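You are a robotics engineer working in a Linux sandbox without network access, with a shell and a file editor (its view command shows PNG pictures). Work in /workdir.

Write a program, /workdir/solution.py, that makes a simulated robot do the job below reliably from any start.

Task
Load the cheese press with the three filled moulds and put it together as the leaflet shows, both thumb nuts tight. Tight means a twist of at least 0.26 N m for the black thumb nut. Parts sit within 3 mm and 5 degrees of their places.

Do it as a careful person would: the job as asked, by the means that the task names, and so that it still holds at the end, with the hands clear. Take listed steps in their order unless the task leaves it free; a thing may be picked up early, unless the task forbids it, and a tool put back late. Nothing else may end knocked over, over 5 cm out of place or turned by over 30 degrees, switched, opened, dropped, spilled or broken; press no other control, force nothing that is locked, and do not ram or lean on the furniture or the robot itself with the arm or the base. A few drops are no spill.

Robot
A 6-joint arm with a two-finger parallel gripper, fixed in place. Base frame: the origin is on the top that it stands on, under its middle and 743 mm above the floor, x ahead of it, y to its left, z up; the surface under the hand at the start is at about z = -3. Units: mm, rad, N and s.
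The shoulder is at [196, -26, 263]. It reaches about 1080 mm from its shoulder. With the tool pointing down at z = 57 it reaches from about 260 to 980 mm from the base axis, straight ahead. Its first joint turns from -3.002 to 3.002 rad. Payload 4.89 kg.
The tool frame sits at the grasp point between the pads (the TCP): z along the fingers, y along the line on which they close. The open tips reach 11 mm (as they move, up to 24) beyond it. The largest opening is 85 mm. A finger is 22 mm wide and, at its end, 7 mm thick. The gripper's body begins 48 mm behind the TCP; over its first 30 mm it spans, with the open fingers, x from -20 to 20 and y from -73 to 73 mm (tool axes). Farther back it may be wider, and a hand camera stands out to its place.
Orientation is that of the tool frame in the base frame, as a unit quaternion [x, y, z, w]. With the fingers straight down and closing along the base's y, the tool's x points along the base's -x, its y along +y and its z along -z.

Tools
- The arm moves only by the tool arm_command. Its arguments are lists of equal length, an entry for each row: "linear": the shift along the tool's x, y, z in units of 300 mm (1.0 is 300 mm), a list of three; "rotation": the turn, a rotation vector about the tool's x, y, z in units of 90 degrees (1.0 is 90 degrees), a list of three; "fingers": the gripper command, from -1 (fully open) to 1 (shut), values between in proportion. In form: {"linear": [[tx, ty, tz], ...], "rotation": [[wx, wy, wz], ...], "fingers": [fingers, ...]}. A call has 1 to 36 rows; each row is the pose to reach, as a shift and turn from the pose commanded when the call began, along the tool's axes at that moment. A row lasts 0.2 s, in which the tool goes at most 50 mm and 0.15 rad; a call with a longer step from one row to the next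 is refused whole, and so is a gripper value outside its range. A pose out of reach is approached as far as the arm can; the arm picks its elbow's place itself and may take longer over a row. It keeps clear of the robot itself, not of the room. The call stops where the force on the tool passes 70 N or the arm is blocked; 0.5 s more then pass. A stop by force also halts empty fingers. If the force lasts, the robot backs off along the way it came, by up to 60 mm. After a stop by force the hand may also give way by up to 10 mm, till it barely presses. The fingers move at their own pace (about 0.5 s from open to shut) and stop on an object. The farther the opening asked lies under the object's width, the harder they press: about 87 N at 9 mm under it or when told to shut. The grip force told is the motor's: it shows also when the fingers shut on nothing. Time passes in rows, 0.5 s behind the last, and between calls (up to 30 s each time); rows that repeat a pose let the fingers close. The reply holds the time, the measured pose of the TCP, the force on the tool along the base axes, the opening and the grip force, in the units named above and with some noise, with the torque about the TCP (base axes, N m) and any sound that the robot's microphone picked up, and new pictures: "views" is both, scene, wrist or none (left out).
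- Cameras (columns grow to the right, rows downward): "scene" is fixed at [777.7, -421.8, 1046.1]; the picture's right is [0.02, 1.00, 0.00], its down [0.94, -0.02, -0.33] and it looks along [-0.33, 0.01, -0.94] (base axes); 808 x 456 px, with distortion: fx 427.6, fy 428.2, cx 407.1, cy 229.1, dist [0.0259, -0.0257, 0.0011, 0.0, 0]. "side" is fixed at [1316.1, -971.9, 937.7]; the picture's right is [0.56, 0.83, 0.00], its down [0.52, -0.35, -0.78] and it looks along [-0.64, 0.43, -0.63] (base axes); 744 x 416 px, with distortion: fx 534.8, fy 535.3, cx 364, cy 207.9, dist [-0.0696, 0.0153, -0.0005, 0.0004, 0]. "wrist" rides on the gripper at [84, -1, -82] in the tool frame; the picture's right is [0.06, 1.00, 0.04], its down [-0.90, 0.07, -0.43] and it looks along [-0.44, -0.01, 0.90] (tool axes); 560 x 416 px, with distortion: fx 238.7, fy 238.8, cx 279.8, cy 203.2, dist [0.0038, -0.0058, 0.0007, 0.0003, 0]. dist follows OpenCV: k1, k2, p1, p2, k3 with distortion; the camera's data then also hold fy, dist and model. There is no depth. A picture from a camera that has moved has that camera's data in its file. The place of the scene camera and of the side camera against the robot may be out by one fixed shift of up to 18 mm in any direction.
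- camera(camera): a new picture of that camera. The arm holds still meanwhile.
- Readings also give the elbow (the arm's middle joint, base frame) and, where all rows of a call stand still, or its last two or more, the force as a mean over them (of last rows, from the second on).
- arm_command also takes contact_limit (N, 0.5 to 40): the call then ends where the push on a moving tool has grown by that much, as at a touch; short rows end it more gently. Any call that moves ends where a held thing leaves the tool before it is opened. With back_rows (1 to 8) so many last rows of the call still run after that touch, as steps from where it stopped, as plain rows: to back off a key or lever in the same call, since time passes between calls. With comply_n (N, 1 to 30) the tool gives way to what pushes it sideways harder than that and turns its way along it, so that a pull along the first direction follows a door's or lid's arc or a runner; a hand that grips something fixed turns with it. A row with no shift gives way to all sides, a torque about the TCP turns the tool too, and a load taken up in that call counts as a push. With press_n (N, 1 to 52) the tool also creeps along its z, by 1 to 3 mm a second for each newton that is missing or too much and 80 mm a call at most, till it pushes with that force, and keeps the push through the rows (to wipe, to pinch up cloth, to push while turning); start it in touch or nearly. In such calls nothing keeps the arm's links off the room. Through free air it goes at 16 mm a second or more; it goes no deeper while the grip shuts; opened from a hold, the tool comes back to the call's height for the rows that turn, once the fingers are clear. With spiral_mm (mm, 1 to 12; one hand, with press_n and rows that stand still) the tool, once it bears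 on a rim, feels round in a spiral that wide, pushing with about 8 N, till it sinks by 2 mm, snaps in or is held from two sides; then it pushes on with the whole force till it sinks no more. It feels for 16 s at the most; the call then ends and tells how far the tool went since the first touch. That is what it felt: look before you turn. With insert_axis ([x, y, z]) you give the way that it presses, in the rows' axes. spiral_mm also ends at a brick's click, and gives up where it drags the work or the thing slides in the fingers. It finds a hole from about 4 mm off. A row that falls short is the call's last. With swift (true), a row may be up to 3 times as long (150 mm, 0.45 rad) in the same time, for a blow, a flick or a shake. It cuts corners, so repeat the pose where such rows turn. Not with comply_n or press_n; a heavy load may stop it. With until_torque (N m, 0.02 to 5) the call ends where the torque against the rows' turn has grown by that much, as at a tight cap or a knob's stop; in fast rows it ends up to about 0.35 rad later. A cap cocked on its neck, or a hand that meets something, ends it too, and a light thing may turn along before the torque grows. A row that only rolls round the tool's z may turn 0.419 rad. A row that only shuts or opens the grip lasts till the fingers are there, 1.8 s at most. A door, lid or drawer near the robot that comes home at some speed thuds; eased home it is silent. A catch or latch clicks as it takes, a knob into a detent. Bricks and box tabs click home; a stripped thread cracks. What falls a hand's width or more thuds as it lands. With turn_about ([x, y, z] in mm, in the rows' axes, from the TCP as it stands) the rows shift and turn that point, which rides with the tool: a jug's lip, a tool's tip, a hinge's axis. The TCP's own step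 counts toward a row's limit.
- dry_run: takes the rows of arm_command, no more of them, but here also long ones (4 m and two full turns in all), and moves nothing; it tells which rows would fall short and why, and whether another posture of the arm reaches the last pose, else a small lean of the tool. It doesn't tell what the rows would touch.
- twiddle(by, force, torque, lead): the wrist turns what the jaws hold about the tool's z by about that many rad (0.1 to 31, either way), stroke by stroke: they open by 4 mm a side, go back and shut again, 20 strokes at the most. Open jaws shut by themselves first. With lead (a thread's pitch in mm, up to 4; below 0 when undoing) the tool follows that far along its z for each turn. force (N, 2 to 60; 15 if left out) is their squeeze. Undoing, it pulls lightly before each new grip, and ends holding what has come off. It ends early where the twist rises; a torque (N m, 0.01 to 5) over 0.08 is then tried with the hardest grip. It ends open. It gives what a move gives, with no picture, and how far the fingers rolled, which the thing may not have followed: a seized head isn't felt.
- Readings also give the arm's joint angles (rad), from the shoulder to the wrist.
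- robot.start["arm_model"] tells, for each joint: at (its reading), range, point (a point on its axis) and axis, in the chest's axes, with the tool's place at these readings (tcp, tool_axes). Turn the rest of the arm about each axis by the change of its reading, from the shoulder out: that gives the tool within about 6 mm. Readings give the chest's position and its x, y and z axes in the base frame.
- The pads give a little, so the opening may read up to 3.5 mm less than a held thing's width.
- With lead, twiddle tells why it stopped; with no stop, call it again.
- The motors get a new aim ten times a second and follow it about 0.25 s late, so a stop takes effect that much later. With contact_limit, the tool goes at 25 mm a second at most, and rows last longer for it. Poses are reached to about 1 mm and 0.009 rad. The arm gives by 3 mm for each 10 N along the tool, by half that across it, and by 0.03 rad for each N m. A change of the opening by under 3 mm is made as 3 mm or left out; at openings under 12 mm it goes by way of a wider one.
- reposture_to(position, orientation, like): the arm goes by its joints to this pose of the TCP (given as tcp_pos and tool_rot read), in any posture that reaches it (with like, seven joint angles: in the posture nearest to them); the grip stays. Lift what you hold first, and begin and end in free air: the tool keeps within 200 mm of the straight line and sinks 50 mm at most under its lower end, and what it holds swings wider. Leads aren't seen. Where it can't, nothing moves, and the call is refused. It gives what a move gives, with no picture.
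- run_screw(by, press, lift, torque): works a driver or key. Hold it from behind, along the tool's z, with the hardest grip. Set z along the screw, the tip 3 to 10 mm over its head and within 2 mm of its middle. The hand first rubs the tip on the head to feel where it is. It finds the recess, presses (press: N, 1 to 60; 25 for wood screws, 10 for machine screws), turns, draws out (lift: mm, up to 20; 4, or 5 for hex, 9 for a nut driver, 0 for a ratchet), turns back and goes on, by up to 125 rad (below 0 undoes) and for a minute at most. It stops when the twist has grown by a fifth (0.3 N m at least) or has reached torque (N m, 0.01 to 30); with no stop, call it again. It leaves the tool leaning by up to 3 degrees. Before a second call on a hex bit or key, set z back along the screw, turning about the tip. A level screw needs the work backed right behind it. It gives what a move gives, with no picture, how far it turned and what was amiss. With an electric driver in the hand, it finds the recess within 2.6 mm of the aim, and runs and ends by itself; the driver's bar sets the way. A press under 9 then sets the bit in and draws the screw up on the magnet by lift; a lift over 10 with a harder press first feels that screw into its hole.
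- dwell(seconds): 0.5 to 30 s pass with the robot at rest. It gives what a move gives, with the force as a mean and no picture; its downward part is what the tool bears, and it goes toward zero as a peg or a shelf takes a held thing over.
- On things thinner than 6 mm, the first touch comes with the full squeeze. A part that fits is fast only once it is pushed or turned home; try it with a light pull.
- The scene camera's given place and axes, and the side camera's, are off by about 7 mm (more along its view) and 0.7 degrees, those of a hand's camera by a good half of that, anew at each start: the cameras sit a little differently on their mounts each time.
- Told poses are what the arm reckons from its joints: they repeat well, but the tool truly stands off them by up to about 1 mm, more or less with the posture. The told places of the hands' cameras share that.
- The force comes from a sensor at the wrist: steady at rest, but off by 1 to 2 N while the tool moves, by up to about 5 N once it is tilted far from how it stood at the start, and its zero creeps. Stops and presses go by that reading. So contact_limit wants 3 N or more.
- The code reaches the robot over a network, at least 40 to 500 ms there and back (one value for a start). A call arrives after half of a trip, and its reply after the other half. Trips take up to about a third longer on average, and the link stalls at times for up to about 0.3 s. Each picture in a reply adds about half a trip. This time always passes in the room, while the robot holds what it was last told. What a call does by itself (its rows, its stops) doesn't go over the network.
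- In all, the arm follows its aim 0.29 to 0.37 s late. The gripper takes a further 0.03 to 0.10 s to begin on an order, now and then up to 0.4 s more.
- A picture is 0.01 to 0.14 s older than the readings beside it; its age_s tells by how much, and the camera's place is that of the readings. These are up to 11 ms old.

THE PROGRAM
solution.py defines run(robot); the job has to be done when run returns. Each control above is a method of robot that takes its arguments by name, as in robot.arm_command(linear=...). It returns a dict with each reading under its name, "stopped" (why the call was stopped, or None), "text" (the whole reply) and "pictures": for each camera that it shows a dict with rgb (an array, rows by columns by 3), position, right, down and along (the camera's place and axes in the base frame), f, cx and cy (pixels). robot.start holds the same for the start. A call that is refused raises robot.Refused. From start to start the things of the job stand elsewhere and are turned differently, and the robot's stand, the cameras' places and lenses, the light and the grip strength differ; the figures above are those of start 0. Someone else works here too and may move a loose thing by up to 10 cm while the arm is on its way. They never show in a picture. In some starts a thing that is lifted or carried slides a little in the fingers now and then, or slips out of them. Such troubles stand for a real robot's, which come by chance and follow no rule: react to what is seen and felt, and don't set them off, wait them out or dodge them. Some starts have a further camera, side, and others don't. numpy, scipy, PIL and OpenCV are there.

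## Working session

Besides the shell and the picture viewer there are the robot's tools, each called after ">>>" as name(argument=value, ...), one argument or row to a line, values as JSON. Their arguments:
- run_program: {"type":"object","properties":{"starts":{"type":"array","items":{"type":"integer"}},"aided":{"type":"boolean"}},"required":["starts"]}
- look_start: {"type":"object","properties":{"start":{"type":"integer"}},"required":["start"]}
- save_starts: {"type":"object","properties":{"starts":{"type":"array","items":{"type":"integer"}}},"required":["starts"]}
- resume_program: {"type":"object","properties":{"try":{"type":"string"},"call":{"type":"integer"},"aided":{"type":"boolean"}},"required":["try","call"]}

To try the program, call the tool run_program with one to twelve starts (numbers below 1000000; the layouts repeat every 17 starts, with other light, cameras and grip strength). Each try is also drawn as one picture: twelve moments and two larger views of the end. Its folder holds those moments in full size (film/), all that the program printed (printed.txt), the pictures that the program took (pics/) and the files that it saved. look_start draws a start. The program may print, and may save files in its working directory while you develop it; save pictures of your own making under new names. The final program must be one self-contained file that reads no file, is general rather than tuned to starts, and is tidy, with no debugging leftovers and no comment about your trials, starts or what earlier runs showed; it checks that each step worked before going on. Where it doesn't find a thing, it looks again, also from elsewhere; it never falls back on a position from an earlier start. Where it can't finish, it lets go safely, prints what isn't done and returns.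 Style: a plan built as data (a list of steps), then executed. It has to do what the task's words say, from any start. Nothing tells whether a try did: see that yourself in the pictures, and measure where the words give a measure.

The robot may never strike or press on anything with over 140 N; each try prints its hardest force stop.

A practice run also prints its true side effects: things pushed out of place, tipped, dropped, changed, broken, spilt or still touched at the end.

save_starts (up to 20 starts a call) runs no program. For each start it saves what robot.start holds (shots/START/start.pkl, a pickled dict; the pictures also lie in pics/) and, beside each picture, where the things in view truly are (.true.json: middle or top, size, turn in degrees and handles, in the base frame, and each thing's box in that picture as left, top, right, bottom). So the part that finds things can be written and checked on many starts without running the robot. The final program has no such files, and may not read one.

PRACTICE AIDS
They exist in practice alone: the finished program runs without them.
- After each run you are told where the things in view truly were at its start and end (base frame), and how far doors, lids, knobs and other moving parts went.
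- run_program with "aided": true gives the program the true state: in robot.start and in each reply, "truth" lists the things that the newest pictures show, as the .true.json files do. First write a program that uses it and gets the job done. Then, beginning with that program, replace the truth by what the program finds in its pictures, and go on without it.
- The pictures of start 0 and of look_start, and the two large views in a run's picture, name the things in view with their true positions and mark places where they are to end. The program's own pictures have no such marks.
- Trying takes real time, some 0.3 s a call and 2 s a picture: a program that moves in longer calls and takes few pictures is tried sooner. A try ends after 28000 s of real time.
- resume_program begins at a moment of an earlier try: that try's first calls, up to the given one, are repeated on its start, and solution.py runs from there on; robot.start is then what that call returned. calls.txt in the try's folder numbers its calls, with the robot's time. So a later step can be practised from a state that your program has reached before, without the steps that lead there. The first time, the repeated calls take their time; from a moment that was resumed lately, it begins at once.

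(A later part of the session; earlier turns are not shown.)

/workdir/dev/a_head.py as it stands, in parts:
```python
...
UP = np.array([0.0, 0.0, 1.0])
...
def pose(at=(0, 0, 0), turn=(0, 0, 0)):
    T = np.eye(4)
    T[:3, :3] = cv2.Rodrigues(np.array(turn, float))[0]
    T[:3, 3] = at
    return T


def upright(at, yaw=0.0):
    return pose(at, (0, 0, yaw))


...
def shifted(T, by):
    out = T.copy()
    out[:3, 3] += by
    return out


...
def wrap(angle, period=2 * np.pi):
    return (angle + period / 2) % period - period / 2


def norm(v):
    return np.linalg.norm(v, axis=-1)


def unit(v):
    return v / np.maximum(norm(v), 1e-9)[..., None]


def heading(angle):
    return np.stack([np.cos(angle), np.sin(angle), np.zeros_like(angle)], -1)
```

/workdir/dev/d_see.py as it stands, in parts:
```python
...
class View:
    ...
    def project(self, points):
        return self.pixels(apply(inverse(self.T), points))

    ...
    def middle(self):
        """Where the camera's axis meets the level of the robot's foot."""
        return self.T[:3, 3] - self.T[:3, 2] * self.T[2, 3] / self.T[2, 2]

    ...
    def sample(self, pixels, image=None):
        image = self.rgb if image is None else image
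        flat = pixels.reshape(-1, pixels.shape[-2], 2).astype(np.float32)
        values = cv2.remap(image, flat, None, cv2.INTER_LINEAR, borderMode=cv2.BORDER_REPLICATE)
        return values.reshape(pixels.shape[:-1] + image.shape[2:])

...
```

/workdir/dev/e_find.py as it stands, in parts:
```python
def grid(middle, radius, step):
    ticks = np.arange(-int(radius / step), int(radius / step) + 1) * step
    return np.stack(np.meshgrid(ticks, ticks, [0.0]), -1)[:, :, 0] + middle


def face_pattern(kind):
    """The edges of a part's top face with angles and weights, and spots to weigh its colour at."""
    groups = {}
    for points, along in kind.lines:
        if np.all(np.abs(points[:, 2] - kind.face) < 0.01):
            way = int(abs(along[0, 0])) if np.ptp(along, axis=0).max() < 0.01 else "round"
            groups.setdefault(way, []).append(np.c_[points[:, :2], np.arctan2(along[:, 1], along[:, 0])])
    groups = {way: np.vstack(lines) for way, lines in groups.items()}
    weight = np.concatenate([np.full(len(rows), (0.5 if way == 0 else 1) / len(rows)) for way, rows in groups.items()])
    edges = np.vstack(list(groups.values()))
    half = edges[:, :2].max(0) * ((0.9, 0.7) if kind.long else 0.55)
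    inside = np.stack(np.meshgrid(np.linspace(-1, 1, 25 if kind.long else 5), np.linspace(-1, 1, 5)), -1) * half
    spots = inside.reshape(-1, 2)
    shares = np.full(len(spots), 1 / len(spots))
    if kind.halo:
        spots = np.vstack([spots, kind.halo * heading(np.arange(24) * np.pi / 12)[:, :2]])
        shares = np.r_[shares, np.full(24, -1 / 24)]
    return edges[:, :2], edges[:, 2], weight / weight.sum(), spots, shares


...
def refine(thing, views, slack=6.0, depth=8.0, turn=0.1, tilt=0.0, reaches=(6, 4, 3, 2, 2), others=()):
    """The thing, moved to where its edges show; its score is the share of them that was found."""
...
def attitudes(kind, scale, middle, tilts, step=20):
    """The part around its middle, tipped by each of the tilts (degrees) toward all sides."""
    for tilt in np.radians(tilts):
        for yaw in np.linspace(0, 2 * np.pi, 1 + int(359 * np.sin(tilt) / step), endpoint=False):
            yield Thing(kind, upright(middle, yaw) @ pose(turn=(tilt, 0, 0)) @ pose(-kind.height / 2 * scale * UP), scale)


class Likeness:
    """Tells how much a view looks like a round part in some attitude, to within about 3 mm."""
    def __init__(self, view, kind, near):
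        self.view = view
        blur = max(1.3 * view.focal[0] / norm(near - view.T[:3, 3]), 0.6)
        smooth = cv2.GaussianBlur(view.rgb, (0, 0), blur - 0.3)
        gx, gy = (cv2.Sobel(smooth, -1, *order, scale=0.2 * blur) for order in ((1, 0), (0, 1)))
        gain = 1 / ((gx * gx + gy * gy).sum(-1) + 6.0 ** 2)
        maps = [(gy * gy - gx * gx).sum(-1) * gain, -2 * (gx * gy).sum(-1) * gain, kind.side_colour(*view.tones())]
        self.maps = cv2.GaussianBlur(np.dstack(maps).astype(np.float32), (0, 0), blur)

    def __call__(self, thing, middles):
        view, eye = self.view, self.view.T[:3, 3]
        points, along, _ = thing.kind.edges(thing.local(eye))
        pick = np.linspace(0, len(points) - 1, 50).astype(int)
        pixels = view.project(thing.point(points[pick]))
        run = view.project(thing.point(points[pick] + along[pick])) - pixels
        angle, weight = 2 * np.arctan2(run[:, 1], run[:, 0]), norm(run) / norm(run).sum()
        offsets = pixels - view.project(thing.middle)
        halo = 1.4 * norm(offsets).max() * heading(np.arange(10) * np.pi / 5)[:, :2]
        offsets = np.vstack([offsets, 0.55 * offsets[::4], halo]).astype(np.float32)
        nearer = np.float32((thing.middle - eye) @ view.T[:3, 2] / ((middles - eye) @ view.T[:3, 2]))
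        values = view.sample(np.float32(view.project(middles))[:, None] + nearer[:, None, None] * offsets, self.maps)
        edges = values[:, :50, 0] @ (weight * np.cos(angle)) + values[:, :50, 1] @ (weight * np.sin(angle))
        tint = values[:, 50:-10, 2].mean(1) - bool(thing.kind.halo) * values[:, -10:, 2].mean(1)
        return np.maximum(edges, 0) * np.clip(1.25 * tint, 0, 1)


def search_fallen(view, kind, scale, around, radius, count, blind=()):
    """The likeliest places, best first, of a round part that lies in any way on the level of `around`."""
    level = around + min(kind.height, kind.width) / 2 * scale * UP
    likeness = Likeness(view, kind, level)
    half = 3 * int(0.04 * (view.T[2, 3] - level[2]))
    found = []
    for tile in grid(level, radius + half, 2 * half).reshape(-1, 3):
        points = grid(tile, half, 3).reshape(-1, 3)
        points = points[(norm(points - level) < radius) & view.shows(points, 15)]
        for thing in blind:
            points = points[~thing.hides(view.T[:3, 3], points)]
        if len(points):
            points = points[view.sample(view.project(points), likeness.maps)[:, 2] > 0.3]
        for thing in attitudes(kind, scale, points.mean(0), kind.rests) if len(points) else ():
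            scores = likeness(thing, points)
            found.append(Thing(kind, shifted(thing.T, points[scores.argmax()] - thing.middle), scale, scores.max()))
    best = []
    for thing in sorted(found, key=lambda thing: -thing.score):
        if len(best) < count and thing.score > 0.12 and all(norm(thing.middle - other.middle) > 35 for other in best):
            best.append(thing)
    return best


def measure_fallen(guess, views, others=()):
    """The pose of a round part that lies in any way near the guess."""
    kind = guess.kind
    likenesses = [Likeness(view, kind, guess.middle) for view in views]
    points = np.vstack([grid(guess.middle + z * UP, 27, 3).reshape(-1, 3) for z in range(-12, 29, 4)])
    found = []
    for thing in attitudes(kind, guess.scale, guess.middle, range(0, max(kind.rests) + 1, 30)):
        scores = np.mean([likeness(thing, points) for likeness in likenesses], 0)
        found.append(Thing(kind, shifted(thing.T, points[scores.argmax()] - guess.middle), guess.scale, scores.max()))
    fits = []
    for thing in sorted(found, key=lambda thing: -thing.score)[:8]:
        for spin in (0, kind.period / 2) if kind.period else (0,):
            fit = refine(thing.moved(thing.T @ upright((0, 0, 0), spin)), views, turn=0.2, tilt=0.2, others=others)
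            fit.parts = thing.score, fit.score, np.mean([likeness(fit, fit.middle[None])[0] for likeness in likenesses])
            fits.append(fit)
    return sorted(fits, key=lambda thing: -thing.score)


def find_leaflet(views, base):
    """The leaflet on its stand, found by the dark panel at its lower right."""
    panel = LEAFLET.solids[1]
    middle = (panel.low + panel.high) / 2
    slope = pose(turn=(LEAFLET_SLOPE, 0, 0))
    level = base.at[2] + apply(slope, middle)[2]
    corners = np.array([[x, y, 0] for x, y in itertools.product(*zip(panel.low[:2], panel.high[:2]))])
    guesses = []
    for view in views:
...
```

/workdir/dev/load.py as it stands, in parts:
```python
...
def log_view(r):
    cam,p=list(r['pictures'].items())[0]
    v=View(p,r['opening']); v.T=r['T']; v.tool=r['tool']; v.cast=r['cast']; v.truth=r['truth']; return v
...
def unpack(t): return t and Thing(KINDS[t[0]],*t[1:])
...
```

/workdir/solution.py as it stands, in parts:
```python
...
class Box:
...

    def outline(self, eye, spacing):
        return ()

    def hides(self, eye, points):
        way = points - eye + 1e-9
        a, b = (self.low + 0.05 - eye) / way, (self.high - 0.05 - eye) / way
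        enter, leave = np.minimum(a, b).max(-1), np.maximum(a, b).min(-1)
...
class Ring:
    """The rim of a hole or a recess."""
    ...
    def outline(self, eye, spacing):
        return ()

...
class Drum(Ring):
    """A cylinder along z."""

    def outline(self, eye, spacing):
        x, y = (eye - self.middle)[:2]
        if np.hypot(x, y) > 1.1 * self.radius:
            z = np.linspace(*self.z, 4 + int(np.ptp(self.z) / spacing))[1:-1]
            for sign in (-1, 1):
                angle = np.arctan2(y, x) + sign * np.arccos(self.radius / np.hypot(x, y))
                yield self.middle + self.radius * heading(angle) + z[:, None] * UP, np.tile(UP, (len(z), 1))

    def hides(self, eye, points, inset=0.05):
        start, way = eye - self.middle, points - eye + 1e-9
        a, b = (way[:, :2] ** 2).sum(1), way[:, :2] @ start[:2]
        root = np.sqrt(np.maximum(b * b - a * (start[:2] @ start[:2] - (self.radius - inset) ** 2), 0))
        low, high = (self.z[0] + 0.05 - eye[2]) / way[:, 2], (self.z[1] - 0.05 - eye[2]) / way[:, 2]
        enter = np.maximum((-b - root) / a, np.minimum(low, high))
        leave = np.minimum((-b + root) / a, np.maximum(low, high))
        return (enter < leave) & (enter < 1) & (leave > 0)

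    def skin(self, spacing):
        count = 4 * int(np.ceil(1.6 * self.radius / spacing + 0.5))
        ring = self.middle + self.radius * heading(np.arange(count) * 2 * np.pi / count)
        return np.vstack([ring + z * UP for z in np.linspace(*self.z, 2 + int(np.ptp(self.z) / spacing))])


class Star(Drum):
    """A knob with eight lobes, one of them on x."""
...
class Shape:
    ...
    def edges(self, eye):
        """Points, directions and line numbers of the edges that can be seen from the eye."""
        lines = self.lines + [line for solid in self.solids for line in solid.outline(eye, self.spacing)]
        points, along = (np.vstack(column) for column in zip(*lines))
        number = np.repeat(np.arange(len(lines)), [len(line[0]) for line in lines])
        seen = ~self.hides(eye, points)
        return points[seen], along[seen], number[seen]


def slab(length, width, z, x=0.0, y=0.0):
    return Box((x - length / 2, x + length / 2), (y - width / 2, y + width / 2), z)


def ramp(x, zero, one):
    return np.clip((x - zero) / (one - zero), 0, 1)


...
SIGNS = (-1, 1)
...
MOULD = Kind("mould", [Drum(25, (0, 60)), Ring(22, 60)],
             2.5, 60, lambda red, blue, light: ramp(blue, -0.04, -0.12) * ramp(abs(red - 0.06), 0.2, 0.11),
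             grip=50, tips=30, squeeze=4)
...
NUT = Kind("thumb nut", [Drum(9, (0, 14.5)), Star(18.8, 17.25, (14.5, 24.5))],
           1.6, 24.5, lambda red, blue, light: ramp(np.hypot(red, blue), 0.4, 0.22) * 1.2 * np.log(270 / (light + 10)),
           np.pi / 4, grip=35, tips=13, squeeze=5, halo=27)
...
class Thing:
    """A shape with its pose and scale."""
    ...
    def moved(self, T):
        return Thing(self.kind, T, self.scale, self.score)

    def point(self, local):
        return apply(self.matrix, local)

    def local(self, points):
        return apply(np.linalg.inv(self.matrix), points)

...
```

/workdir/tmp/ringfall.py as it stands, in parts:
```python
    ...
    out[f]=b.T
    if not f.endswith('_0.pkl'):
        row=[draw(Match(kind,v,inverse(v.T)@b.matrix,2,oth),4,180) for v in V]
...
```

View /workdir/tmp/o.png

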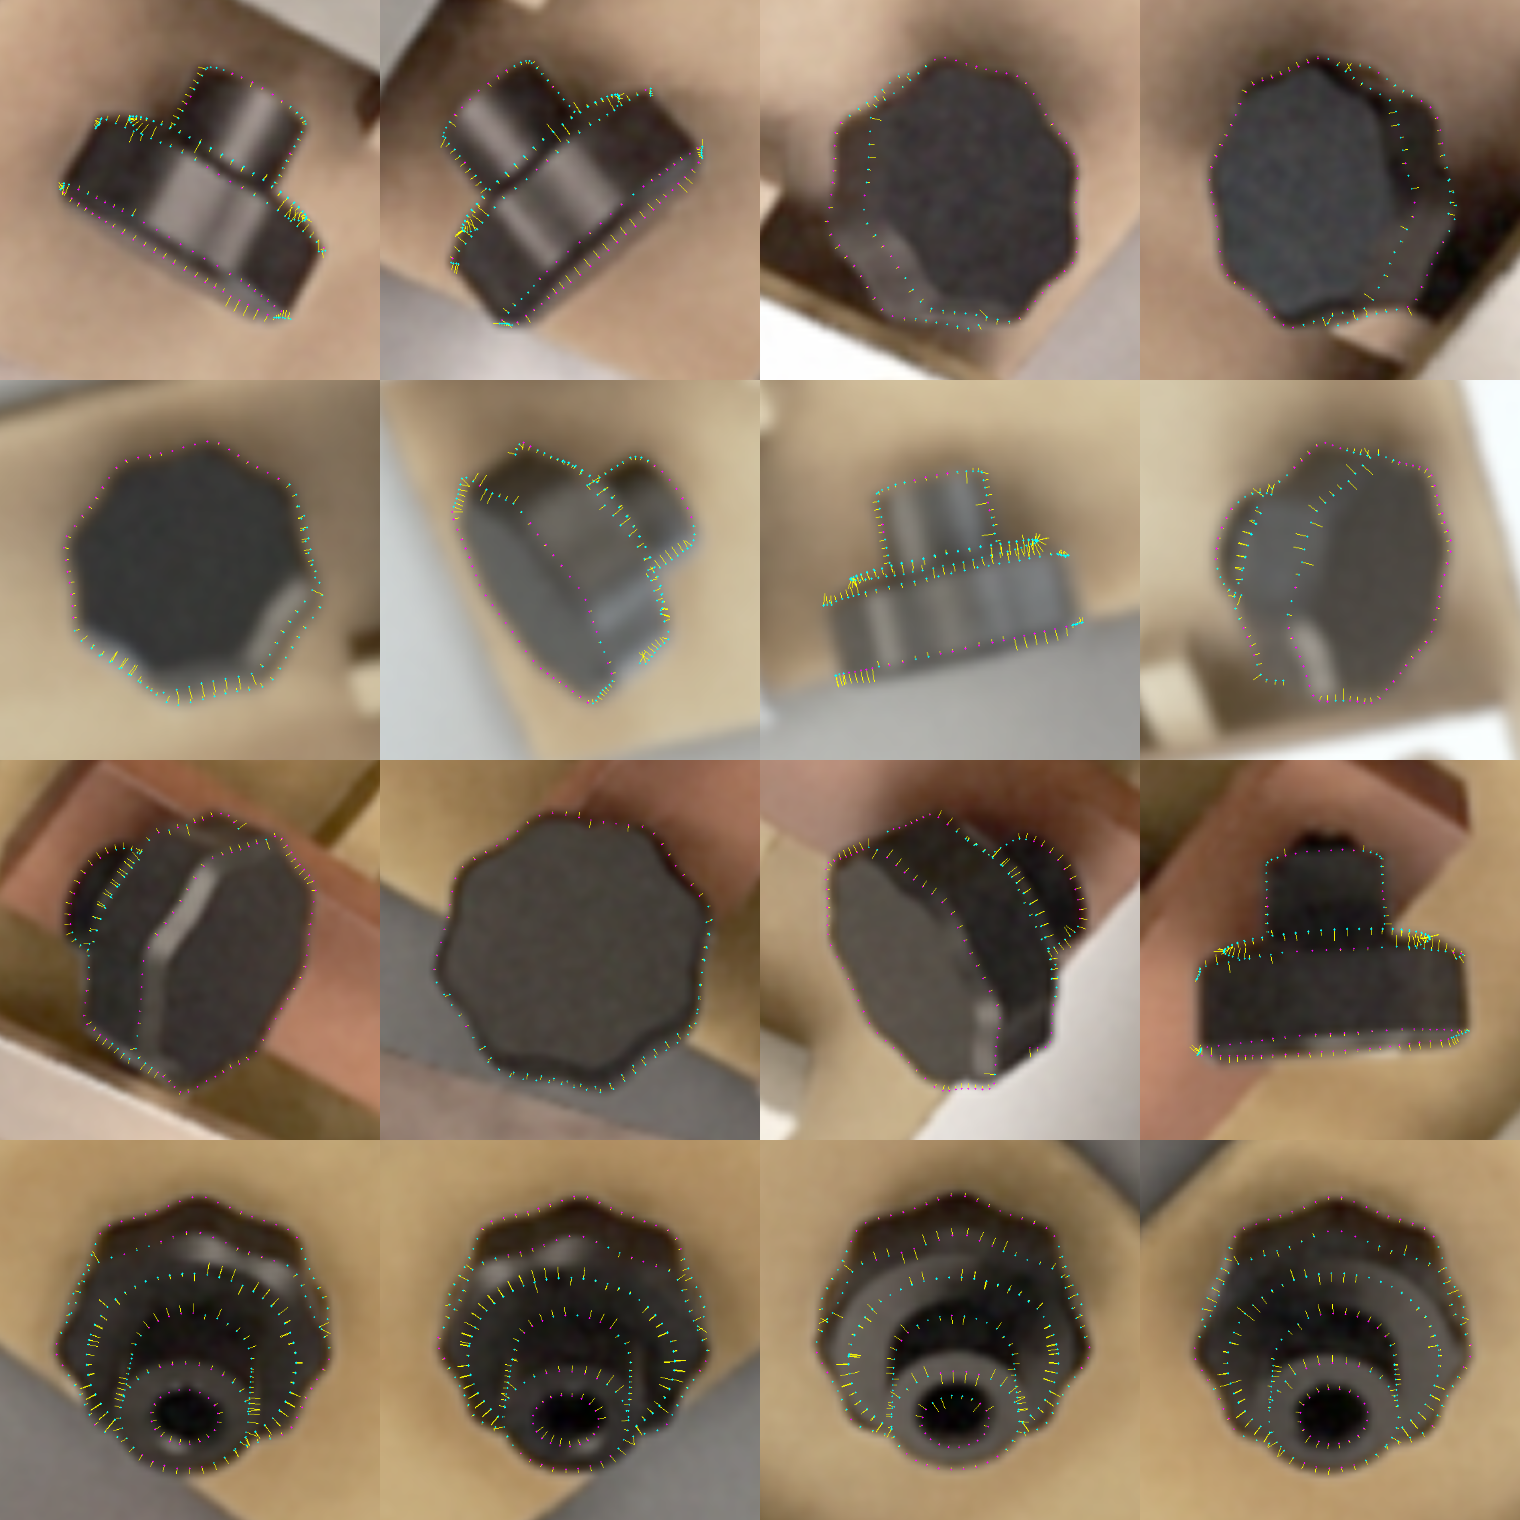

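```bash
cd /workdir && python3 - <<'E'
p='dev/c_shapes.py'; s=open(p).read()
s=s.replace("[Ring(4.2, 0), Drum(8, (0, 11.5)), Drum(14, (11.5, 11.6)), Star(18.8, 17.25, (14.5, 24.5))]","[Drum(8, (0, 13.5)), Ring(4.2, 0), Star(18.8, 17.25, (13.5, 24.5))]")
s=s.replace("""                angle = np.arctan2(y, x) + sign * np.arccos(self.radius / np.hypot(x, y))
""","""                angle = self.widest(np.arctan2(y, x) + sign * np.arccos(self.radius / np.hypot(x, y)))
""")
s=s.replace('''    """A cylinder along z."""

''','''    """A cylinder along z."""

    def widest(self, angle):
        return angle

''')
s=s.replace("""    def outline(self, eye, spacing):
        return ()

    def hides(self, eye, points):
        return super().hides(eye, points, self.depth + 0.05)
""","""    def widest(self, angle):
        return angle - wrap(angle, np.pi / 4)

    def hides(self, eye, points):
        return super().hides(eye, points, self.depth + 0.05)
""")
s=s.replace("""        return points[seen], along[seen], number[seen]
""","""        return points[seen], along[seen], number[seen]

    def contour(self, eye):
        \"\"\"Points on the shape's contour as seen from the eye, and the outward direction at each.\"\"\"
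        points, along, _ = self.edges(eye)
        out = np.cross(along, unit(points - eye))
        left, right = (self.hides(eye, 2 * (points + 2.2 * sign * unit(out)) - eye) for sign in SIGNS)
        return points[left != right], np.where(left[:, None], out, -out)[left != right]
""")
open(p,'w').write(s)
p='dev/e_find.py'; s=open(p).read()
a=s.index("        points, along, _ = thing.kind.edges(thing.local(eye))"); b=s.index("def search_fallen")
s=s[:a]+'''        points, out = thing.kind.contour(thing.local(eye))
        length = np.cumsum(norm(out))
        pick = np.searchsorted(length, np.linspace(0, length[-1], 36, endpoint=False))
        edge, inside, outside = (view.project(thing.point(points[pick] + by * unit(out[pick]))) for by in (0, -3.5, 4))
        angle = 2 * np.arctan2(*(outside - edge).T[::-1])
        offsets = np.float32(np.vstack([edge, inside[::3], outside[::3]]) - view.project(thing.middle))
        nearer = np.float32((thing.middle - eye) @ view.T[:3, 2] / ((middles - eye) @ view.T[:3, 2]))
        values = view.sample(np.float32(view.project(middles))[:, None] + nearer[:, None, None] * offsets, self.maps)
        edges = (values[:, :36, 0] @ np.cos(angle) + values[:, :36, 1] @ np.sin(angle)) / 36
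        tint = values[:, 36:48, 2].mean(1) - bool(thing.kind.halo) * values[:, 48:, 2].mean(1)
        return np.maximum(edges, 0) * np.clip(1.6 * tint, 0, 1)


'''+s[b:]
s=s.replace("maps = [(gy * gy - gx * gx).sum(-1) * gain, -2 * (gx * gy).sum(-1) * gain,","maps = [(gx * gx - gy * gy).sum(-1) * gain, 2 * (gx * gy).sum(-1) * gain,")
a=s.index("def measure_fallen"); b=s.index("def find_leaflet")
s=s[:a]+'''def shows_mouth(thing, views):
    """Above 0 if the part's opening looks darker than its rim, below 0 if it does not, 0 if it is not in view."""
    rim, mouth = thing.kind.solids[:2]
    ring = heading(np.arange(24) * np.pi / 12)
    spots = [thing.point(mouth.z[0] * UP + radius * ring) for radius in ((rim.radius + mouth.radius) / 2, 0.6 * mouth.radius)]
    facing = thing.T[:3, 2] * (1 if mouth.z[0] else -1)
    contrasts = [np.subtract(*(np.median(np.log(view.sample(view.project(spot))[:, 2] + 8)) for spot in spots))
                 for view in views if unit(view.T[:3, 3] - spots[0].mean(0)) @ facing > 0.15]
    return np.mean(contrasts) if contrasts and type(mouth) is Ring else np.nan


def measure_fallen(guess, views, others=()):
    """The pose of a round part that lies in any way near the guess."""
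    kind = guess.kind
    likenesses = [Likeness(view, kind, guess.middle) for view in views]

    def slide(thing, points):
        scores = np.mean([likeness(thing, points) for likeness in likenesses], 0)
        return Thing(kind, shifted(thing.T, points[scores.argmax()] - thing.middle), thing.scale, scores.max())

    points = np.vstack([grid(guess.middle + z * UP, 27, 3).reshape(-1, 3) for z in range(-12, 29, 4)])
    found = [slide(thing, points) for thing in attitudes(kind, guess.scale, guess.middle, range(0, max(kind.rests) + 1, 30))]
    fits = []
    for thing in sorted(found, key=lambda thing: -thing.score)[:8]:
        fit = max((refine(thing.moved(thing.T @ upright((0, 0, 0), spin)), views, 3, 3, 0.2, 0.2, (4, 3, 3, 2, 2), others)
                   for spin in np.unique(kind.period * np.arange(3) / 3)), key=lambda thing: thing.score)
        fit.parts = thing.score, fit.score, slide(fit, fit.middle[None]).score, shows_mouth(fit, views)
        fit.score = (fit.parts[1]+fit.parts[2])/2 + np.nan_to_num(np.clip(fit.parts[3]-0.15,-0.1,0.1))
        fits.append(fit)
    return sorted(fits, key=lambda thing: -thing.score)


'''+s[b:]
open(p,'w').write(s)
E
python3 tmp/ringfall.py tmp/a.png mould follower_1 follower_8 > tmp/1.txt & python3 tmp/ringfall.py tmp/o.png nut spring; wait; cat tmp/1.txt
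```

```text
10_115_spring_0      4 mv 0.0 tilt 0 0 d [-0.1 -0.4  1.9] [0.56 0.83 0.59 1.57] alt (79, [0.22, 0.44, 0.22, 0.88]) 1.2
10_47_nut_0          4 mv 0.0 tilt 0 0 d [-0.5 -0.   1. ] [0.68 0.8  0.78  nan] alt (179, [0.6, 0.45, 0.71, 0.04]) 3.0
10_73_spring_0       4 mv 0.0 tilt 0 89 d [ 6.1  3.3 -7.1] [0.25 0.38 0.25 0.54] alt (90, [0.41, 0.49, 0.49, -0.47]) 1.3
10_89_nut_53         4 mv 0.0 tilt 53 55 d [ 0.1 -0.7  1.6] [0.43 0.59 0.6   nan] alt (34, [0.4, 0.4, 0.42, nan]) 2.7
12_125_spring_90     4 mv 0.0 tilt 90 92 d [0.3 0.1 0.5] [0.7  0.5  0.73 0.84] alt (33, [0.41, 0.48, 0.51, 0.44]) 1.1
12_47_nut_180        4 mv 0.0 tilt 180 179 d [-0.5 -0.6  1.9] [0.73 0.61 0.78 1.48] alt (175, [0.73, 0.61, 0.76, nan]) 3.1
12_73_spring_0       4 mv 0.0 tilt 0 0 d [ 0.2 -0.5  1.3] [0.62 0.79 0.7  1.6 ] alt (93, [0.29, 0.35, 0.3, 0.73]) 1.2
12_99_nut_53         4 mv 0.0 tilt 53 31 d [-0.8  1.3 -4.9] [0.52 0.41 0.54  nan] alt (29, [0.57, 0.35, 0.51, nan]) 2.9
13_125_spring_0      4 mv 0.0 tilt 0 0 d [-0.8 -0.   1.3] [0.62 0.82 0.78 1.32] alt (96, [0.28, 0.42, 0.26, 1.52]) 1.2
13_47_nut_47         4 mv 0.0 tilt 47 26 d [ 0.8 -1.7 -4.3] [0.37 0.41 0.53  nan] alt (27, [0.4, 0.38, 0.52, nan]) 2.7
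13_73_spring_90      4 mv 0.0 tilt 90 90 d [-0.5  0.2  1.3] [0.41 0.55 0.59 0.35] alt (149, [0.3, 0.42, 0.33, 1.31]) 1.2
13_99_nut_180        4 mv 0.0 tilt 180 178 d [-0.  -0.6  2.2] [0.73 0.57 0.82 1.27] alt (178, [0.73, 0.67, 0.8, nan]) 2.9
2_47_nut_155         4 mv 0.0 tilt 155 157 d [0.  0.6 2.3] [0.52 0.46 0.67 0.94] alt (179, [0.51, 0.55, 0.63, nan]) 3.0
2_73_spring_90       4 mv 0.0 tilt 90 91 d [0.3 1.  1.3] [0.59 0.56 0.7  0.53] alt (31, [0.43, 0.44, 0.45, 0.2]) 1.1
2_99_nut_180         4 mv 0.0 tilt 180 179 d [ 0.2 -0.4  1.7] [0.72 0.55 0.82 1.13] alt (179, [0.71, 0.66, 0.8, nan]) 3.0
5_123_spring_0       4 mv 0.0 tilt 0 0 d [ 0.3 -0.2  2.1] [0.64 0.83 0.65 1.64] alt (34, [0.27, 0.38, 0.26, 0.12]) 1.2
5_47_nut_180         4 mv 0.0 tilt 180 179 d [-0.1 -0.3  2.7] [0.66 0.58 0.75 1.35] alt (180, [0.61, 0.63, 0.75, nan]) 3.0
5_75_spring_117      4 mv 0.0 tilt 117 61 d [-0.2 -0.1  1.8] [0.55 0.62 0.62 1.09] alt (141, [0.34, 0.48, 0.33, 0.3]) 1.1
6_123_spring_0       4 mv 0.0 tilt 0 0 d [-1.   0.1  1.2] [0.65 0.83 0.73 1.33] alt (29, [0.39, 0.34, 0.36, 0.24]) 1.1
6_71_spring_90       4 mv 0.0 tilt 90 95 d [ 0.3 -0.3  0.1] [0.43 0.55 0.45 0.38] alt (141, [0.29, 0.33, 0.32, 0.24]) 1.2
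6_97_nut_0           4 mv 0.0 tilt 0 4 d [-0.6 -0.5  0.2] [0.51 0.56 0.67  nan] alt (171, [0.48, 0.29, 0.61, 0.04]) 2.5
7_121_spring_90      4 mv 0.0 tilt 90 86 d [ 0.2  0.3 -0. ] [0.61 0.59 0.75 0.99] alt (145, [0.47, 0.5, 0.46, -0.15]) 1.2
7_69_spring_0        4 mv 0.0 tilt 0 0 d [0.2 0.1 1. ] [0.74 0.87 0.79 1.57] alt (30, [0.34, 0.36, 0.35, 0.35]) 1.2
7_95_nut_180         4 mv 0.0 tilt 180 179 d [ 0.1 -0.3  1.5] [0.44 0.52 0.48 1.77] alt (32, [0.43, 0.33, 0.4, 0.4]) 2.5
9_125_spring_90      4 mv 0.0 tilt 90 92 d [1.4 0.4 1. ] [0.62 0.55 0.69 0.97] alt (37, [0.46, 0.45, 0.46, 0.12]) 1.0
9_47_nut_90          4 mv 0.0 tilt 90 88 d [ 0.1 -0.8  0.9] [ 0.44  0.52  0.48 -0.11] alt (61, [0.38, 0.29, 0.32, 0.22]) 2.6
9_73_spring_0        4 mv 0.0 tilt 0 0 d [ 0.8 -0.2  1. ] [0.64 0.76 0.7  1.39] alt (92, [0.31, 0.41, 0.25, 0.19]) 1.1
9_99_nut_0           4 mv 0.0 tilt 0 2 d [ 0.4 -0.3  0.1] [0.53 0.58 0.61  nan] alt (175, [0.49, 0.38, 0.54, 0.02]) 2.5
10_128_mould_90      4 mv 0.0 tilt 90 90 d [ 0.5 -0.1  2. ] [0.59 0.77 0.8  0.21] alt (178, [0.58, 0.77, 0.79, 0.07]) 1.8
10_34_mould_90       4 mv 0.0 tilt 90 89 d [0.2 0.4 1.7] [0.73 0.78 0.8  0.58] alt (179, [0.75, 0.79, 0.82, -0.18]) 1.8
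12_138_mould_0       4 mv 0.0 tilt 0 0 d [ 0.3 -0.1  1. ] [0.62 0.7  0.62 0.87] alt (179, [0.6, 0.64, 0.61, nan]) 1.9
12_34_mould_0        4 mv 0.0 tilt 0 0 d [-0.   0.   1.1] [0.73 0.71 0.75 0.9 ] alt (180, [0.72, 0.65, 0.72, nan]) 1.9
12_86_mould_0        4 mv 0.0 tilt 0 0 d [-0.1 -0.8  0.9] [0.74 0.73 0.77 0.86] alt (179, [0.72, 0.68, 0.76, nan]) 1.8
13_138_mould_90      4 mv 0.0 tilt 90 89 d [-0.3  0.5  1. ] [0.67 0.78 0.78 0.26] alt (178, [0.69, 0.83, 0.79, 0.05]) 1.8
13_34_mould_0        4 mv 0.0 tilt 0 0 d [-0.3  0.5  0.8] [0.69 0.74 0.74 0.97] alt (176, [0.7, 0.57, 0.68, nan]) 1.8
13_86_mould_0        4 mv 0.0 tilt 0 0 d [0.4 0.3 0.7] [0.72 0.73 0.76 0.9 ] alt (179, [0.7, 0.54, 0.7, nan]) 1.9
2_112_follower_110   4 mv 0.0 tilt 110 119 d [-1.6  0.9  2.7] [0.53 0.4  0.49  nan] alt (27, [0.37, 0.3, 0.44, nan]) 1.9
2_129_mould_90       4 mv 0.0 tilt 90 89 d [0.3 0.2 1.2] [0.51 0.69 0.66 0.17] alt (178, [0.49, 0.7, 0.65, 0.02]) 1.8
2_142_follower_109   4 mv 0.0 tilt 109 117 d [1.4 0.1 4. ] [0.3  0.33 0.33  nan] alt (36, [0.22, 0.28, 0.22, nan]) 1.7
2_34_mould_76        4 mv 0.0 tilt 76 75 d [0.4 1.  1.1] [0.55 0.77 0.79 0.83] alt (179, [0.54, 0.83, 0.8, 0.01]) 1.9
2_86_mould_0         4 mv 0.0 tilt 0 0 d [0.4 0.  0.4] [0.79 0.72 0.79 0.87] alt (180, [0.79, 0.77, 0.79, nan]) 1.9
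5_136_mould_0        4 mv 0.0 tilt 0 0 d [-0.5  0.3  2. ] [0.76 0.78 0.78 0.9 ] alt (180, [0.75, 0.79, 0.77, nan]) 1.7
5_149_follower_83    4 mv 0.0 tilt 83 83 d [-0.7  0.8  1.9] [0.48 0.77 0.62  nan] alt (31, [0.4, 0.34, 0.38, nan]) 1.8
5_34_mould_0         4 mv 0.0 tilt 0 0 d [-0.2 -0.1  1.8] [0.73 0.8  0.77 0.88] alt (180, [0.71, 0.78, 0.73, nan]) 1.8
5_88_mould_0         4 mv 0.0 tilt 0 0 d [-0.1 -0.1  1.8] [0.69 0.79 0.7  0.9 ] alt (180, [0.67, 0.74, 0.7, nan]) 1.9
6_36_mould_10        4 mv 0.0 tilt 10 6 d [ 0.1  1.  -1.1] [0.6  0.47 0.67 0.42] alt (179, [0.61, 0.52, 0.67, nan]) 1.8
6_84_mould_90        4 mv 0.0 tilt 90 89 d [-0.6 -0.1  0.7] [0.69 0.8  0.8  0.5 ] alt (178, [0.72, 0.81, 0.81, 0.18]) 1.7
7_134_mould_90       4 mv 0.0 tilt 90 88 d [-0.2 -0.2  0.7] [0.71 0.81 0.75 0.81] alt (178, [0.72, 0.8, 0.78, -0.07]) 1.7
7_34_mould_90        4 mv 0.0 tilt 90 89 d [-0.5 -0.1  0.6] [0.65 0.78 0.69 0.83] alt (179, [0.64, 0.77, 0.71, 0.21]) 1.8
7_82_mould_90        4 mv 0.0 tilt 90 89 d [-0.5  0.6  0.8] [0.73 0.83 0.81 0.85] alt (178, [0.75, 0.83, 0.82, -0.17]) 1.7
9_138_mould_0        4 mv 0.0 tilt 0 0 d [ 0.2 -0.4  0.7] [0.75 0.71 0.79 0.82] alt (179, [0.74, 0.64, 0.77, nan]) 1.8
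9_34_mould_180       4 mv 0.0 tilt 180 179 d [ 0.3 -0.4 -0.1] [0.69 0.69 0.74  nan] alt (179, [0.67, 0.52, 0.71, -0.03]) 1.9
9_60_follower_110    4 mv 0.0 tilt 110 108 d [-0.   0.1  1. ] [0.53 0.62 0.68  nan] alt (76, [0.3, 0.25, 0.31, nan]) 1.7
9_86_mould_90        4 mv 0.0 tilt 90 89 d [ 0.2 -0.3  0.6] [0.7  0.71 0.78 0.35] alt (178, [0.73, 0.71, 0.8, -0.01]) 1.6
```

```bash
cd /workdir && python3 - <<'E'
p='dev/e_find.py'; s=open(p).read()
a=s.index("def shows_mouth"); b=s.index("def find_leaflet")
s=s[:a]+'''def shows_mouth(thing, views):
    """Above 0 if the part's opening looks darker than its rim, below 0 if it does not, 0 if it is not in view."""
    rim, mouth = thing.kind.solids[:2]
    ring = heading(np.arange(24) * np.pi / 12)
    spots = [thing.point(mouth.z[0] * UP + radius * ring) for radius in ((rim.radius + mouth.radius) / 2, 0.6 * mouth.radius)]
    outward = thing.T[:3, 2] * (1 if mouth.z[0] else -1)
    total = 0.0
    for view in views:
        light, dark = (np.median(np.log(view.sample(view.project(spot))[:, 2] + 8)) for spot in spots)
        total += ramp(unit(view.T[:3, 3] - spots[0].mean(0)) @ outward, 0.1, 0.4) * np.clip(light - dark - 0.2, -0.2, 0.2)
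    return total / len(views)


def measure_fallen(guess, views, others=()):
    """The pose of a round part that lies in any way near the guess."""
    kind = guess.kind
    likenesses = [Likeness(view, kind, guess.middle) for view in views]

    def slide(thing, shifts):
        scores = np.mean([likeness(thing, thing.middle + shifts) for likeness in likenesses], 0)
        return Thing(kind, shifted(thing.T, shifts[scores.argmax()]), thing.scale, scores.max())

    wide = np.array(list(itertools.product(range(-27, 28, 3), range(-27, 28, 3), range(-12, 29, 4))))
    fine = np.array(list(itertools.product(np.arange(-3, 4) * 1.5, repeat=3)))
    found = [slide(thing, wide) for thing in attitudes(kind, guess.scale, guess.middle, range(0, max(kind.rests) + 1, 30))]
    fits = []
    for thing in sorted(found, key=lambda thing: -thing.score)[:8]:
        for step in (0.2, 0.2, 0.1):
            thing = best_of(slide(thing.turned((x, y, 0)), fine) for x, y in itertools.product((-step, 0, step), repeat=2))
        fit = best_of(refine(thing.turned((0, 0, spin)), views, 3, 3, 0.2, 0.2, (reach, 4, 3, 3, 2, 2), others)
                      for spin in np.unique(kind.period * np.arange(3) / 3) for reach in (3, 7))
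        fit.parts = thing.score, fit.score, slide(fit, fine).score, shows_mouth(fit, views)
        fit.score = (fit.score + slide(fit, fine).score) / 2 + (shows_mouth(fit, views) if kind in (MOULD, NUT) else 0)
        fits.append(fit)
    return sorted(fits, key=lambda thing: -thing.score)


'''+s[b:]
s=s.replace('''def face_pattern(kind):''','''def best_of(things):
    return max(things, key=lambda thing: thing.score, default=None)


def face_pattern(kind):''')
open(p,'w').write(s)
p='dev/c_shapes.py'; s=open(p).read()
s=s.replace('''    def point(self, local):''','''    def turned(self, turn):
        """Turned about its middle; the turn is given in its own axes."""
        middle = self.kind.height / 2 * self.scale * UP
        return self.moved(self.T @ pose(middle, turn) @ pose(-middle))

    def point(self, local):''')
open(p,'w').write(s)
E
sed -i "s/if not f.endswith('_0.pkl'):/if not f.endswith('_0.pkl') or b.score<0.6:/" tmp/ringfall.py
python3 tmp/ringfall.py tmp/a.png mould follower_1 follower_8 > tmp/1.txt & python3 tmp/ringfall.py tmp/o.png nut spring_9 spring_1 10_73 | cut -c1-20,29-; wait; cut -c1-20,29- tmp/1.txt
```

```text
10_47_nut_0         0 tilt 0 0 d [-0.5 -0.   1. ] [0.72 0.8  0.78 0.  ] alt (178, [0.72, 0.44, 0.72, -0.15]) 6.8
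10_73_spring_0      0 tilt 0 0 d [0.  0.5 2.1] [0.64 0.82 0.66 0.2 ] alt (93, [0.31, 0.43, 0.29, -0.01]) 2.5
10_89_nut_53        0 tilt 53 50 d [0.3 0.  1.7] [0.57 0.63 0.62 0.  ] alt (30, [0.45, 0.42, 0.44, 0.0]) 6.4
12_125_spring_90    0 tilt 90 92 d [0.3 0.  0.5] [0.74 0.5  0.73 0.05] alt None 2.4
12_47_nut_180       0 tilt 180 179 d [-0.5 -0.7  1.9] [0.77 0.62 0.79 0.2 ] alt (175, [0.78, 0.61, 0.77, 0.0]) 6.9
12_99_nut_53        0 tilt 53 53 d [-0.8  0.2  1. ] [0.64 0.59 0.64 0.  ] alt (27, [0.6, 0.4, 0.57, 0.0]) 5.6
13_47_nut_47        0 tilt 47 45 d [-0.4  0.4  0.6] [0.59 0.65 0.69 0.  ] alt (45, [0.47, 0.35, 0.5, 0.0]) 5.5
13_73_spring_90     0 tilt 90 90 d [-0.5  0.2  1.2] [ 0.58  0.56  0.59 -0.01] alt None 2.4
13_99_nut_180       0 tilt 180 178 d [-0.  -0.6  2.2] [0.82 0.58 0.81 0.2 ] alt (178, [0.69, 0.67, 0.82, 0.0]) 6.1
2_47_nut_155        0 tilt 155 157 d [0.1 0.6 2.3] [0.6  0.46 0.67 0.2 ] alt (179, [0.61, 0.55, 0.63, 0.0]) 6.2
2_73_spring_90      0 tilt 90 91 d [0.2 0.9 1.3] [0.69 0.56 0.7  0.05] alt None 2.3
2_99_nut_180        0 tilt 180 178 d [ 0.2 -0.4  1.7] [0.82 0.55 0.83 0.2 ] alt (179, [0.75, 0.66, 0.81, 0.0]) 5.9
5_47_nut_180        0 tilt 180 179 d [-0.1 -0.3  2.7] [0.72 0.58 0.76 0.2 ] alt (180, [0.72, 0.64, 0.74, 0.0]) 6.2
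5_75_spring_117     0 tilt 117 61 d [-0.3 -0.1  1.8] [0.61 0.63 0.62 0.1 ] alt (88, [0.35, 0.43, 0.3, -0.07]) 2.2
6_71_spring_90      0 tilt 90 87 d [ 0.1 -0.  -0.1] [0.45 0.57 0.48 0.08] alt None 2.3
6_97_nut_0          0 tilt 0 1 d [-0.8 -0.5  0.2] [0.63 0.6  0.68 0.  ] alt (174, [0.63, 0.32, 0.61, -0.16]) 5.3
7_121_spring_90     0 tilt 90 89 d [ 0.1 -0.3 -0.3] [0.74 0.6  0.76 0.09] alt None 2.3
7_95_nut_180        0 tilt 180 179 d [ 0.1 -0.3  1.4] [0.49 0.51 0.48 0.2 ] alt (173, [0.46, 0.48, 0.47, 0.0]) 5.0
9_125_spring_90     0 tilt 90 91 d [1.5 0.2 1. ] [0.69 0.55 0.69 0.05] alt None 2.2
9_47_nut_90         0 tilt 90 88 d [ 0.1 -0.8  0.9] [ 0.5   0.52  0.49 -0.07] alt (99, [0.4, 0.34, 0.38, 0.0]) 6.2
9_99_nut_0          0 tilt 0 2 d [ 0.4 -0.3  0.1] [0.58 0.58 0.61 0.  ] alt (174, [0.55, 0.38, 0.54, -0.17]) 5.3
10_128_mould_90     0 tilt 90 90 d [ 0.5 -0.1  2. ] [0.77 0.77 0.8  0.  ] alt (178, [0.79, 0.77, 0.8, -0.03]) 3.3
10_34_mould_90      0 tilt 90 89 d [0.2 0.4 1.7] [0.77 0.78 0.8  0.07] alt (179, [0.79, 0.8, 0.82, -0.06]) 3.7
12_138_mould_0      0 tilt 0 0 d [ 0.2 -0.1  1. ] [0.63 0.7  0.63 0.2 ] alt (179, [0.61, 0.64, 0.61, 0.0]) 3.4
12_34_mould_0       0 tilt 0 0 d [-0.   0.   1.1] [0.75 0.71 0.77 0.2 ] alt (180, [0.73, 0.65, 0.74, 0.0]) 3.5
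12_86_mould_0       0 tilt 0 0 d [-0.1 -0.8  0.9] [0.76 0.73 0.77 0.2 ] alt (179, [0.74, 0.68, 0.76, 0.0]) 3.5
13_138_mould_90     0 tilt 90 89 d [-0.3  0.5  0.9] [0.77 0.78 0.79 0.02] alt (178, [0.77, 0.83, 0.78, -0.03]) 3.1
13_34_mould_0       0 tilt 0 0 d [-0.3  0.6  0.8] [0.76 0.75 0.76 0.2 ] alt (180, [0.73, 0.81, 0.74, 0.0]) 3.9
13_86_mould_0       0 tilt 0 0 d [0.4 0.3 0.7] [0.76 0.73 0.76 0.2 ] alt (180, [0.73, 0.79, 0.74, 0.0]) 3.4
2_112_follower_110  0 tilt 110 110 d [-0.4  0.8  0.8] [ 0.53  0.59  0.66 -0.03] alt (33, [0.47, 0.32, 0.45, 0.0]) 3.4
2_129_mould_90      0 tilt 90 90 d [0.3 0.2 1.1] [0.63 0.69 0.66 0.  ] alt (178, [0.64, 0.7, 0.65, -0.03]) 3.1
2_142_follower_109  0 tilt 109 108 d [0.7 0.9 1. ] [ 0.39  0.51  0.39 -0.03] alt (36, [0.25, 0.34, 0.22, 0.0]) 3.3
2_34_mould_76       0 tilt 76 75 d [0.4 1.  1.1] [0.76 0.78 0.81 0.05] alt (179, [0.77, 0.83, 0.81, -0.02]) 3.5
2_86_mould_0        0 tilt 0 0 d [0.5 0.  0.4] [0.8  0.72 0.8  0.2 ] alt (180, [0.78, 0.77, 0.79, 0.0]) 3.4
5_136_mould_0       0 tilt 0 0 d [-0.5  0.3  2. ] [0.79 0.78 0.79 0.2 ] alt (180, [0.77, 0.79, 0.77, 0.0]) 3.3
5_149_follower_83   0 tilt 83 83 d [-0.6  0.8  1.9] [ 0.62  0.77  0.64 -0.1 ] alt (108, [0.34, 0.35, 0.35, 0.0]) 3.3
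5_34_mould_0        0 tilt 0 0 d [-0.3 -0.1  1.8] [0.76 0.81 0.76 0.2 ] alt (180, [0.75, 0.78, 0.76, 0.0]) 3.4
5_88_mould_0        0 tilt 0 0 d [-0.1 -0.1  1.7] [0.72 0.79 0.72 0.2 ] alt (180, [0.7, 0.74, 0.7, 0.0]) 3.3
6_36_mould_10       0 tilt 10 10 d [-0.4 -0.   0.2] [0.72 0.78 0.75 0.2 ] alt (179, [0.71, 0.76, 0.71, 0.0]) 3.3
6_84_mould_90       0 tilt 90 89 d [-0.6 -0.1  0.7] [0.83 0.8  0.82 0.04] alt (178, [0.81, 0.81, 0.81, 0.0]) 3.2
7_134_mould_90      0 tilt 90 88 d [-0.2 -0.2  0.7] [0.73 0.81 0.77 0.05] alt (178, [0.75, 0.8, 0.78, -0.05]) 3.0
7_34_mould_90       0 tilt 90 89 d [-0.5 -0.1  0.6] [0.7  0.77 0.7  0.07] alt (179, [0.68, 0.77, 0.7, 0.01]) 3.2
7_82_mould_90       0 tilt 90 89 d [-0.5  0.6  0.8] [0.81 0.84 0.82 0.05] alt (178, [0.82, 0.83, 0.84, -0.05]) 3.2
9_138_mould_0       0 tilt 0 0 d [ 0.2 -0.4  0.7] [0.79 0.71 0.8  0.2 ] alt (179, [0.77, 0.64, 0.78, 0.0]) 3.2
9_34_mould_180      0 tilt 180 179 d [ 0.3 -0.4 -0.1] [0.74 0.69 0.74 0.  ] alt (179, [0.73, 0.52, 0.74, -0.19]) 3.2
9_60_follower_110   0 tilt 110 108 d [-0.  0.  1.] [0.7  0.63 0.7  0.  ] alt (86, [0.37, 0.27, 0.37, 0.0]) 3.2
9_86_mould_90       0 tilt 90 89 d [ 0.1 -0.3  0.6] [0.78 0.71 0.79 0.04] alt (178, [0.79, 0.71, 0.81, -0.05]) 3.0
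```

```bash
cd /workdir && cat > tmp/flip.py <<'E'
exec(open('dev/load.py').read())
P=pickle.load(open('tmp/a.png.pkl','rb'))
def mouth(thing, views, share):
    ring = heading(np.arange(24) * np.pi / 12); out=[]
    for view in views:
        f=unit(view.T[:3, 3] - thing.point(60*UP)) @ thing.T[:3,2]
        if f>0.1:
            a,b=(np.log(view.sample(view.project(thing.point(60*UP+r*ring)))[:, 2] + 8) for r in (23.5,22*share))
            out.append((round(f,2),round(float(np.median(a)-np.percentile(b,25)),2)))
    return np.array(out).tolist()
for f,T in P.items():
    if 'mould' not in f or f.endswith('_0.pkl'): continue
    d=pickle.load(open(f,'rb')); V=[log_view(r) for r in d['ring']]; base=unpack(d['ring'][0]['base'])
    t=Thing(MOULD,T,base.scale); tex=[]
    for v in V:
        e=t.local(v.T[:3,3]); a=np.arctan2(e[1],e[0])+np.linspace(-.7,.7,30)
        r=[np.abs(np.diff(np.log(8+v.sample(v.project(t.point(25*heading(a)[None]+np.linspace(*z,10)[:,None,None]*UP)))[...,2]),2,axis=1)).mean() for z in ((7,18),(42,53))]
        tex.append(np.log(r[0]/r[1]))
    print(f[10:-4].ljust(16),np.round(tex,1),mouth(t,V,.7),'|',mouth(t.turned((np.pi,0,0)),V,.7))
E
python3 tmp/flip.py
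```

```text
10_128_mould_90  [-1.9 -1.8 -1.9 -1.7] [[0.42, 0.33]] | [[0.49, 0.2]]
10_34_mould_90   [1.5 1.7 1.6 1.8] [[0.2, 0.71], [0.41, 0.76]] | [[0.36, -0.0], [0.14, -0.07]]
13_138_mould_90  [-2.  -1.7 -1.9 -2.1] [[0.51, 0.35]] | [[0.33, 0.24]]
2_129_mould_90   [-1.2  0.1 -1.7 -1.3] [[0.51, 0.29]] | [[0.24, 0.34]]
2_34_mould_76    [1.4 1.4 1.3 1.3] [[0.14, 0.49], [0.72, 0.96]] | [[0.2, 0.15]]
6_36_mould_10    [ 0.6  1.5  1.7 -0.2] [[0.89, 0.74], [0.75, 1.19], [0.62, 0.92], [0.75, 1.24]] | []
6_84_mould_90    [2.4 2.1 1.9 2. ] [[0.34, 1.22]] | [[0.1, 0.46], [0.29, 0.4]]
7_134_mould_90   [2.3 2.  1.9 2.2] [[0.45, 1.23]] | [[0.43, 0.07]]
7_34_mould_90    [2.  1.9 1.9 2.1] [[0.3, 0.96], [0.29, 1.24]] | [[0.23, 0.12], [0.23, 0.4]]
7_82_mould_90    [1.9 1.9 1.9 1.9] [[0.44, 0.94]] | [[0.44, -0.05]]
9_34_mould_180   [1.6 1.  0.8 1. ] [] | [[0.74, -0.03], [0.76, -0.06], [0.73, -0.05], [0.72, 0.03]]
9_86_mould_90    [2.  1.9 1.7 1.9] [[0.5, 0.47]] | [[0.45, 0.04]]
```

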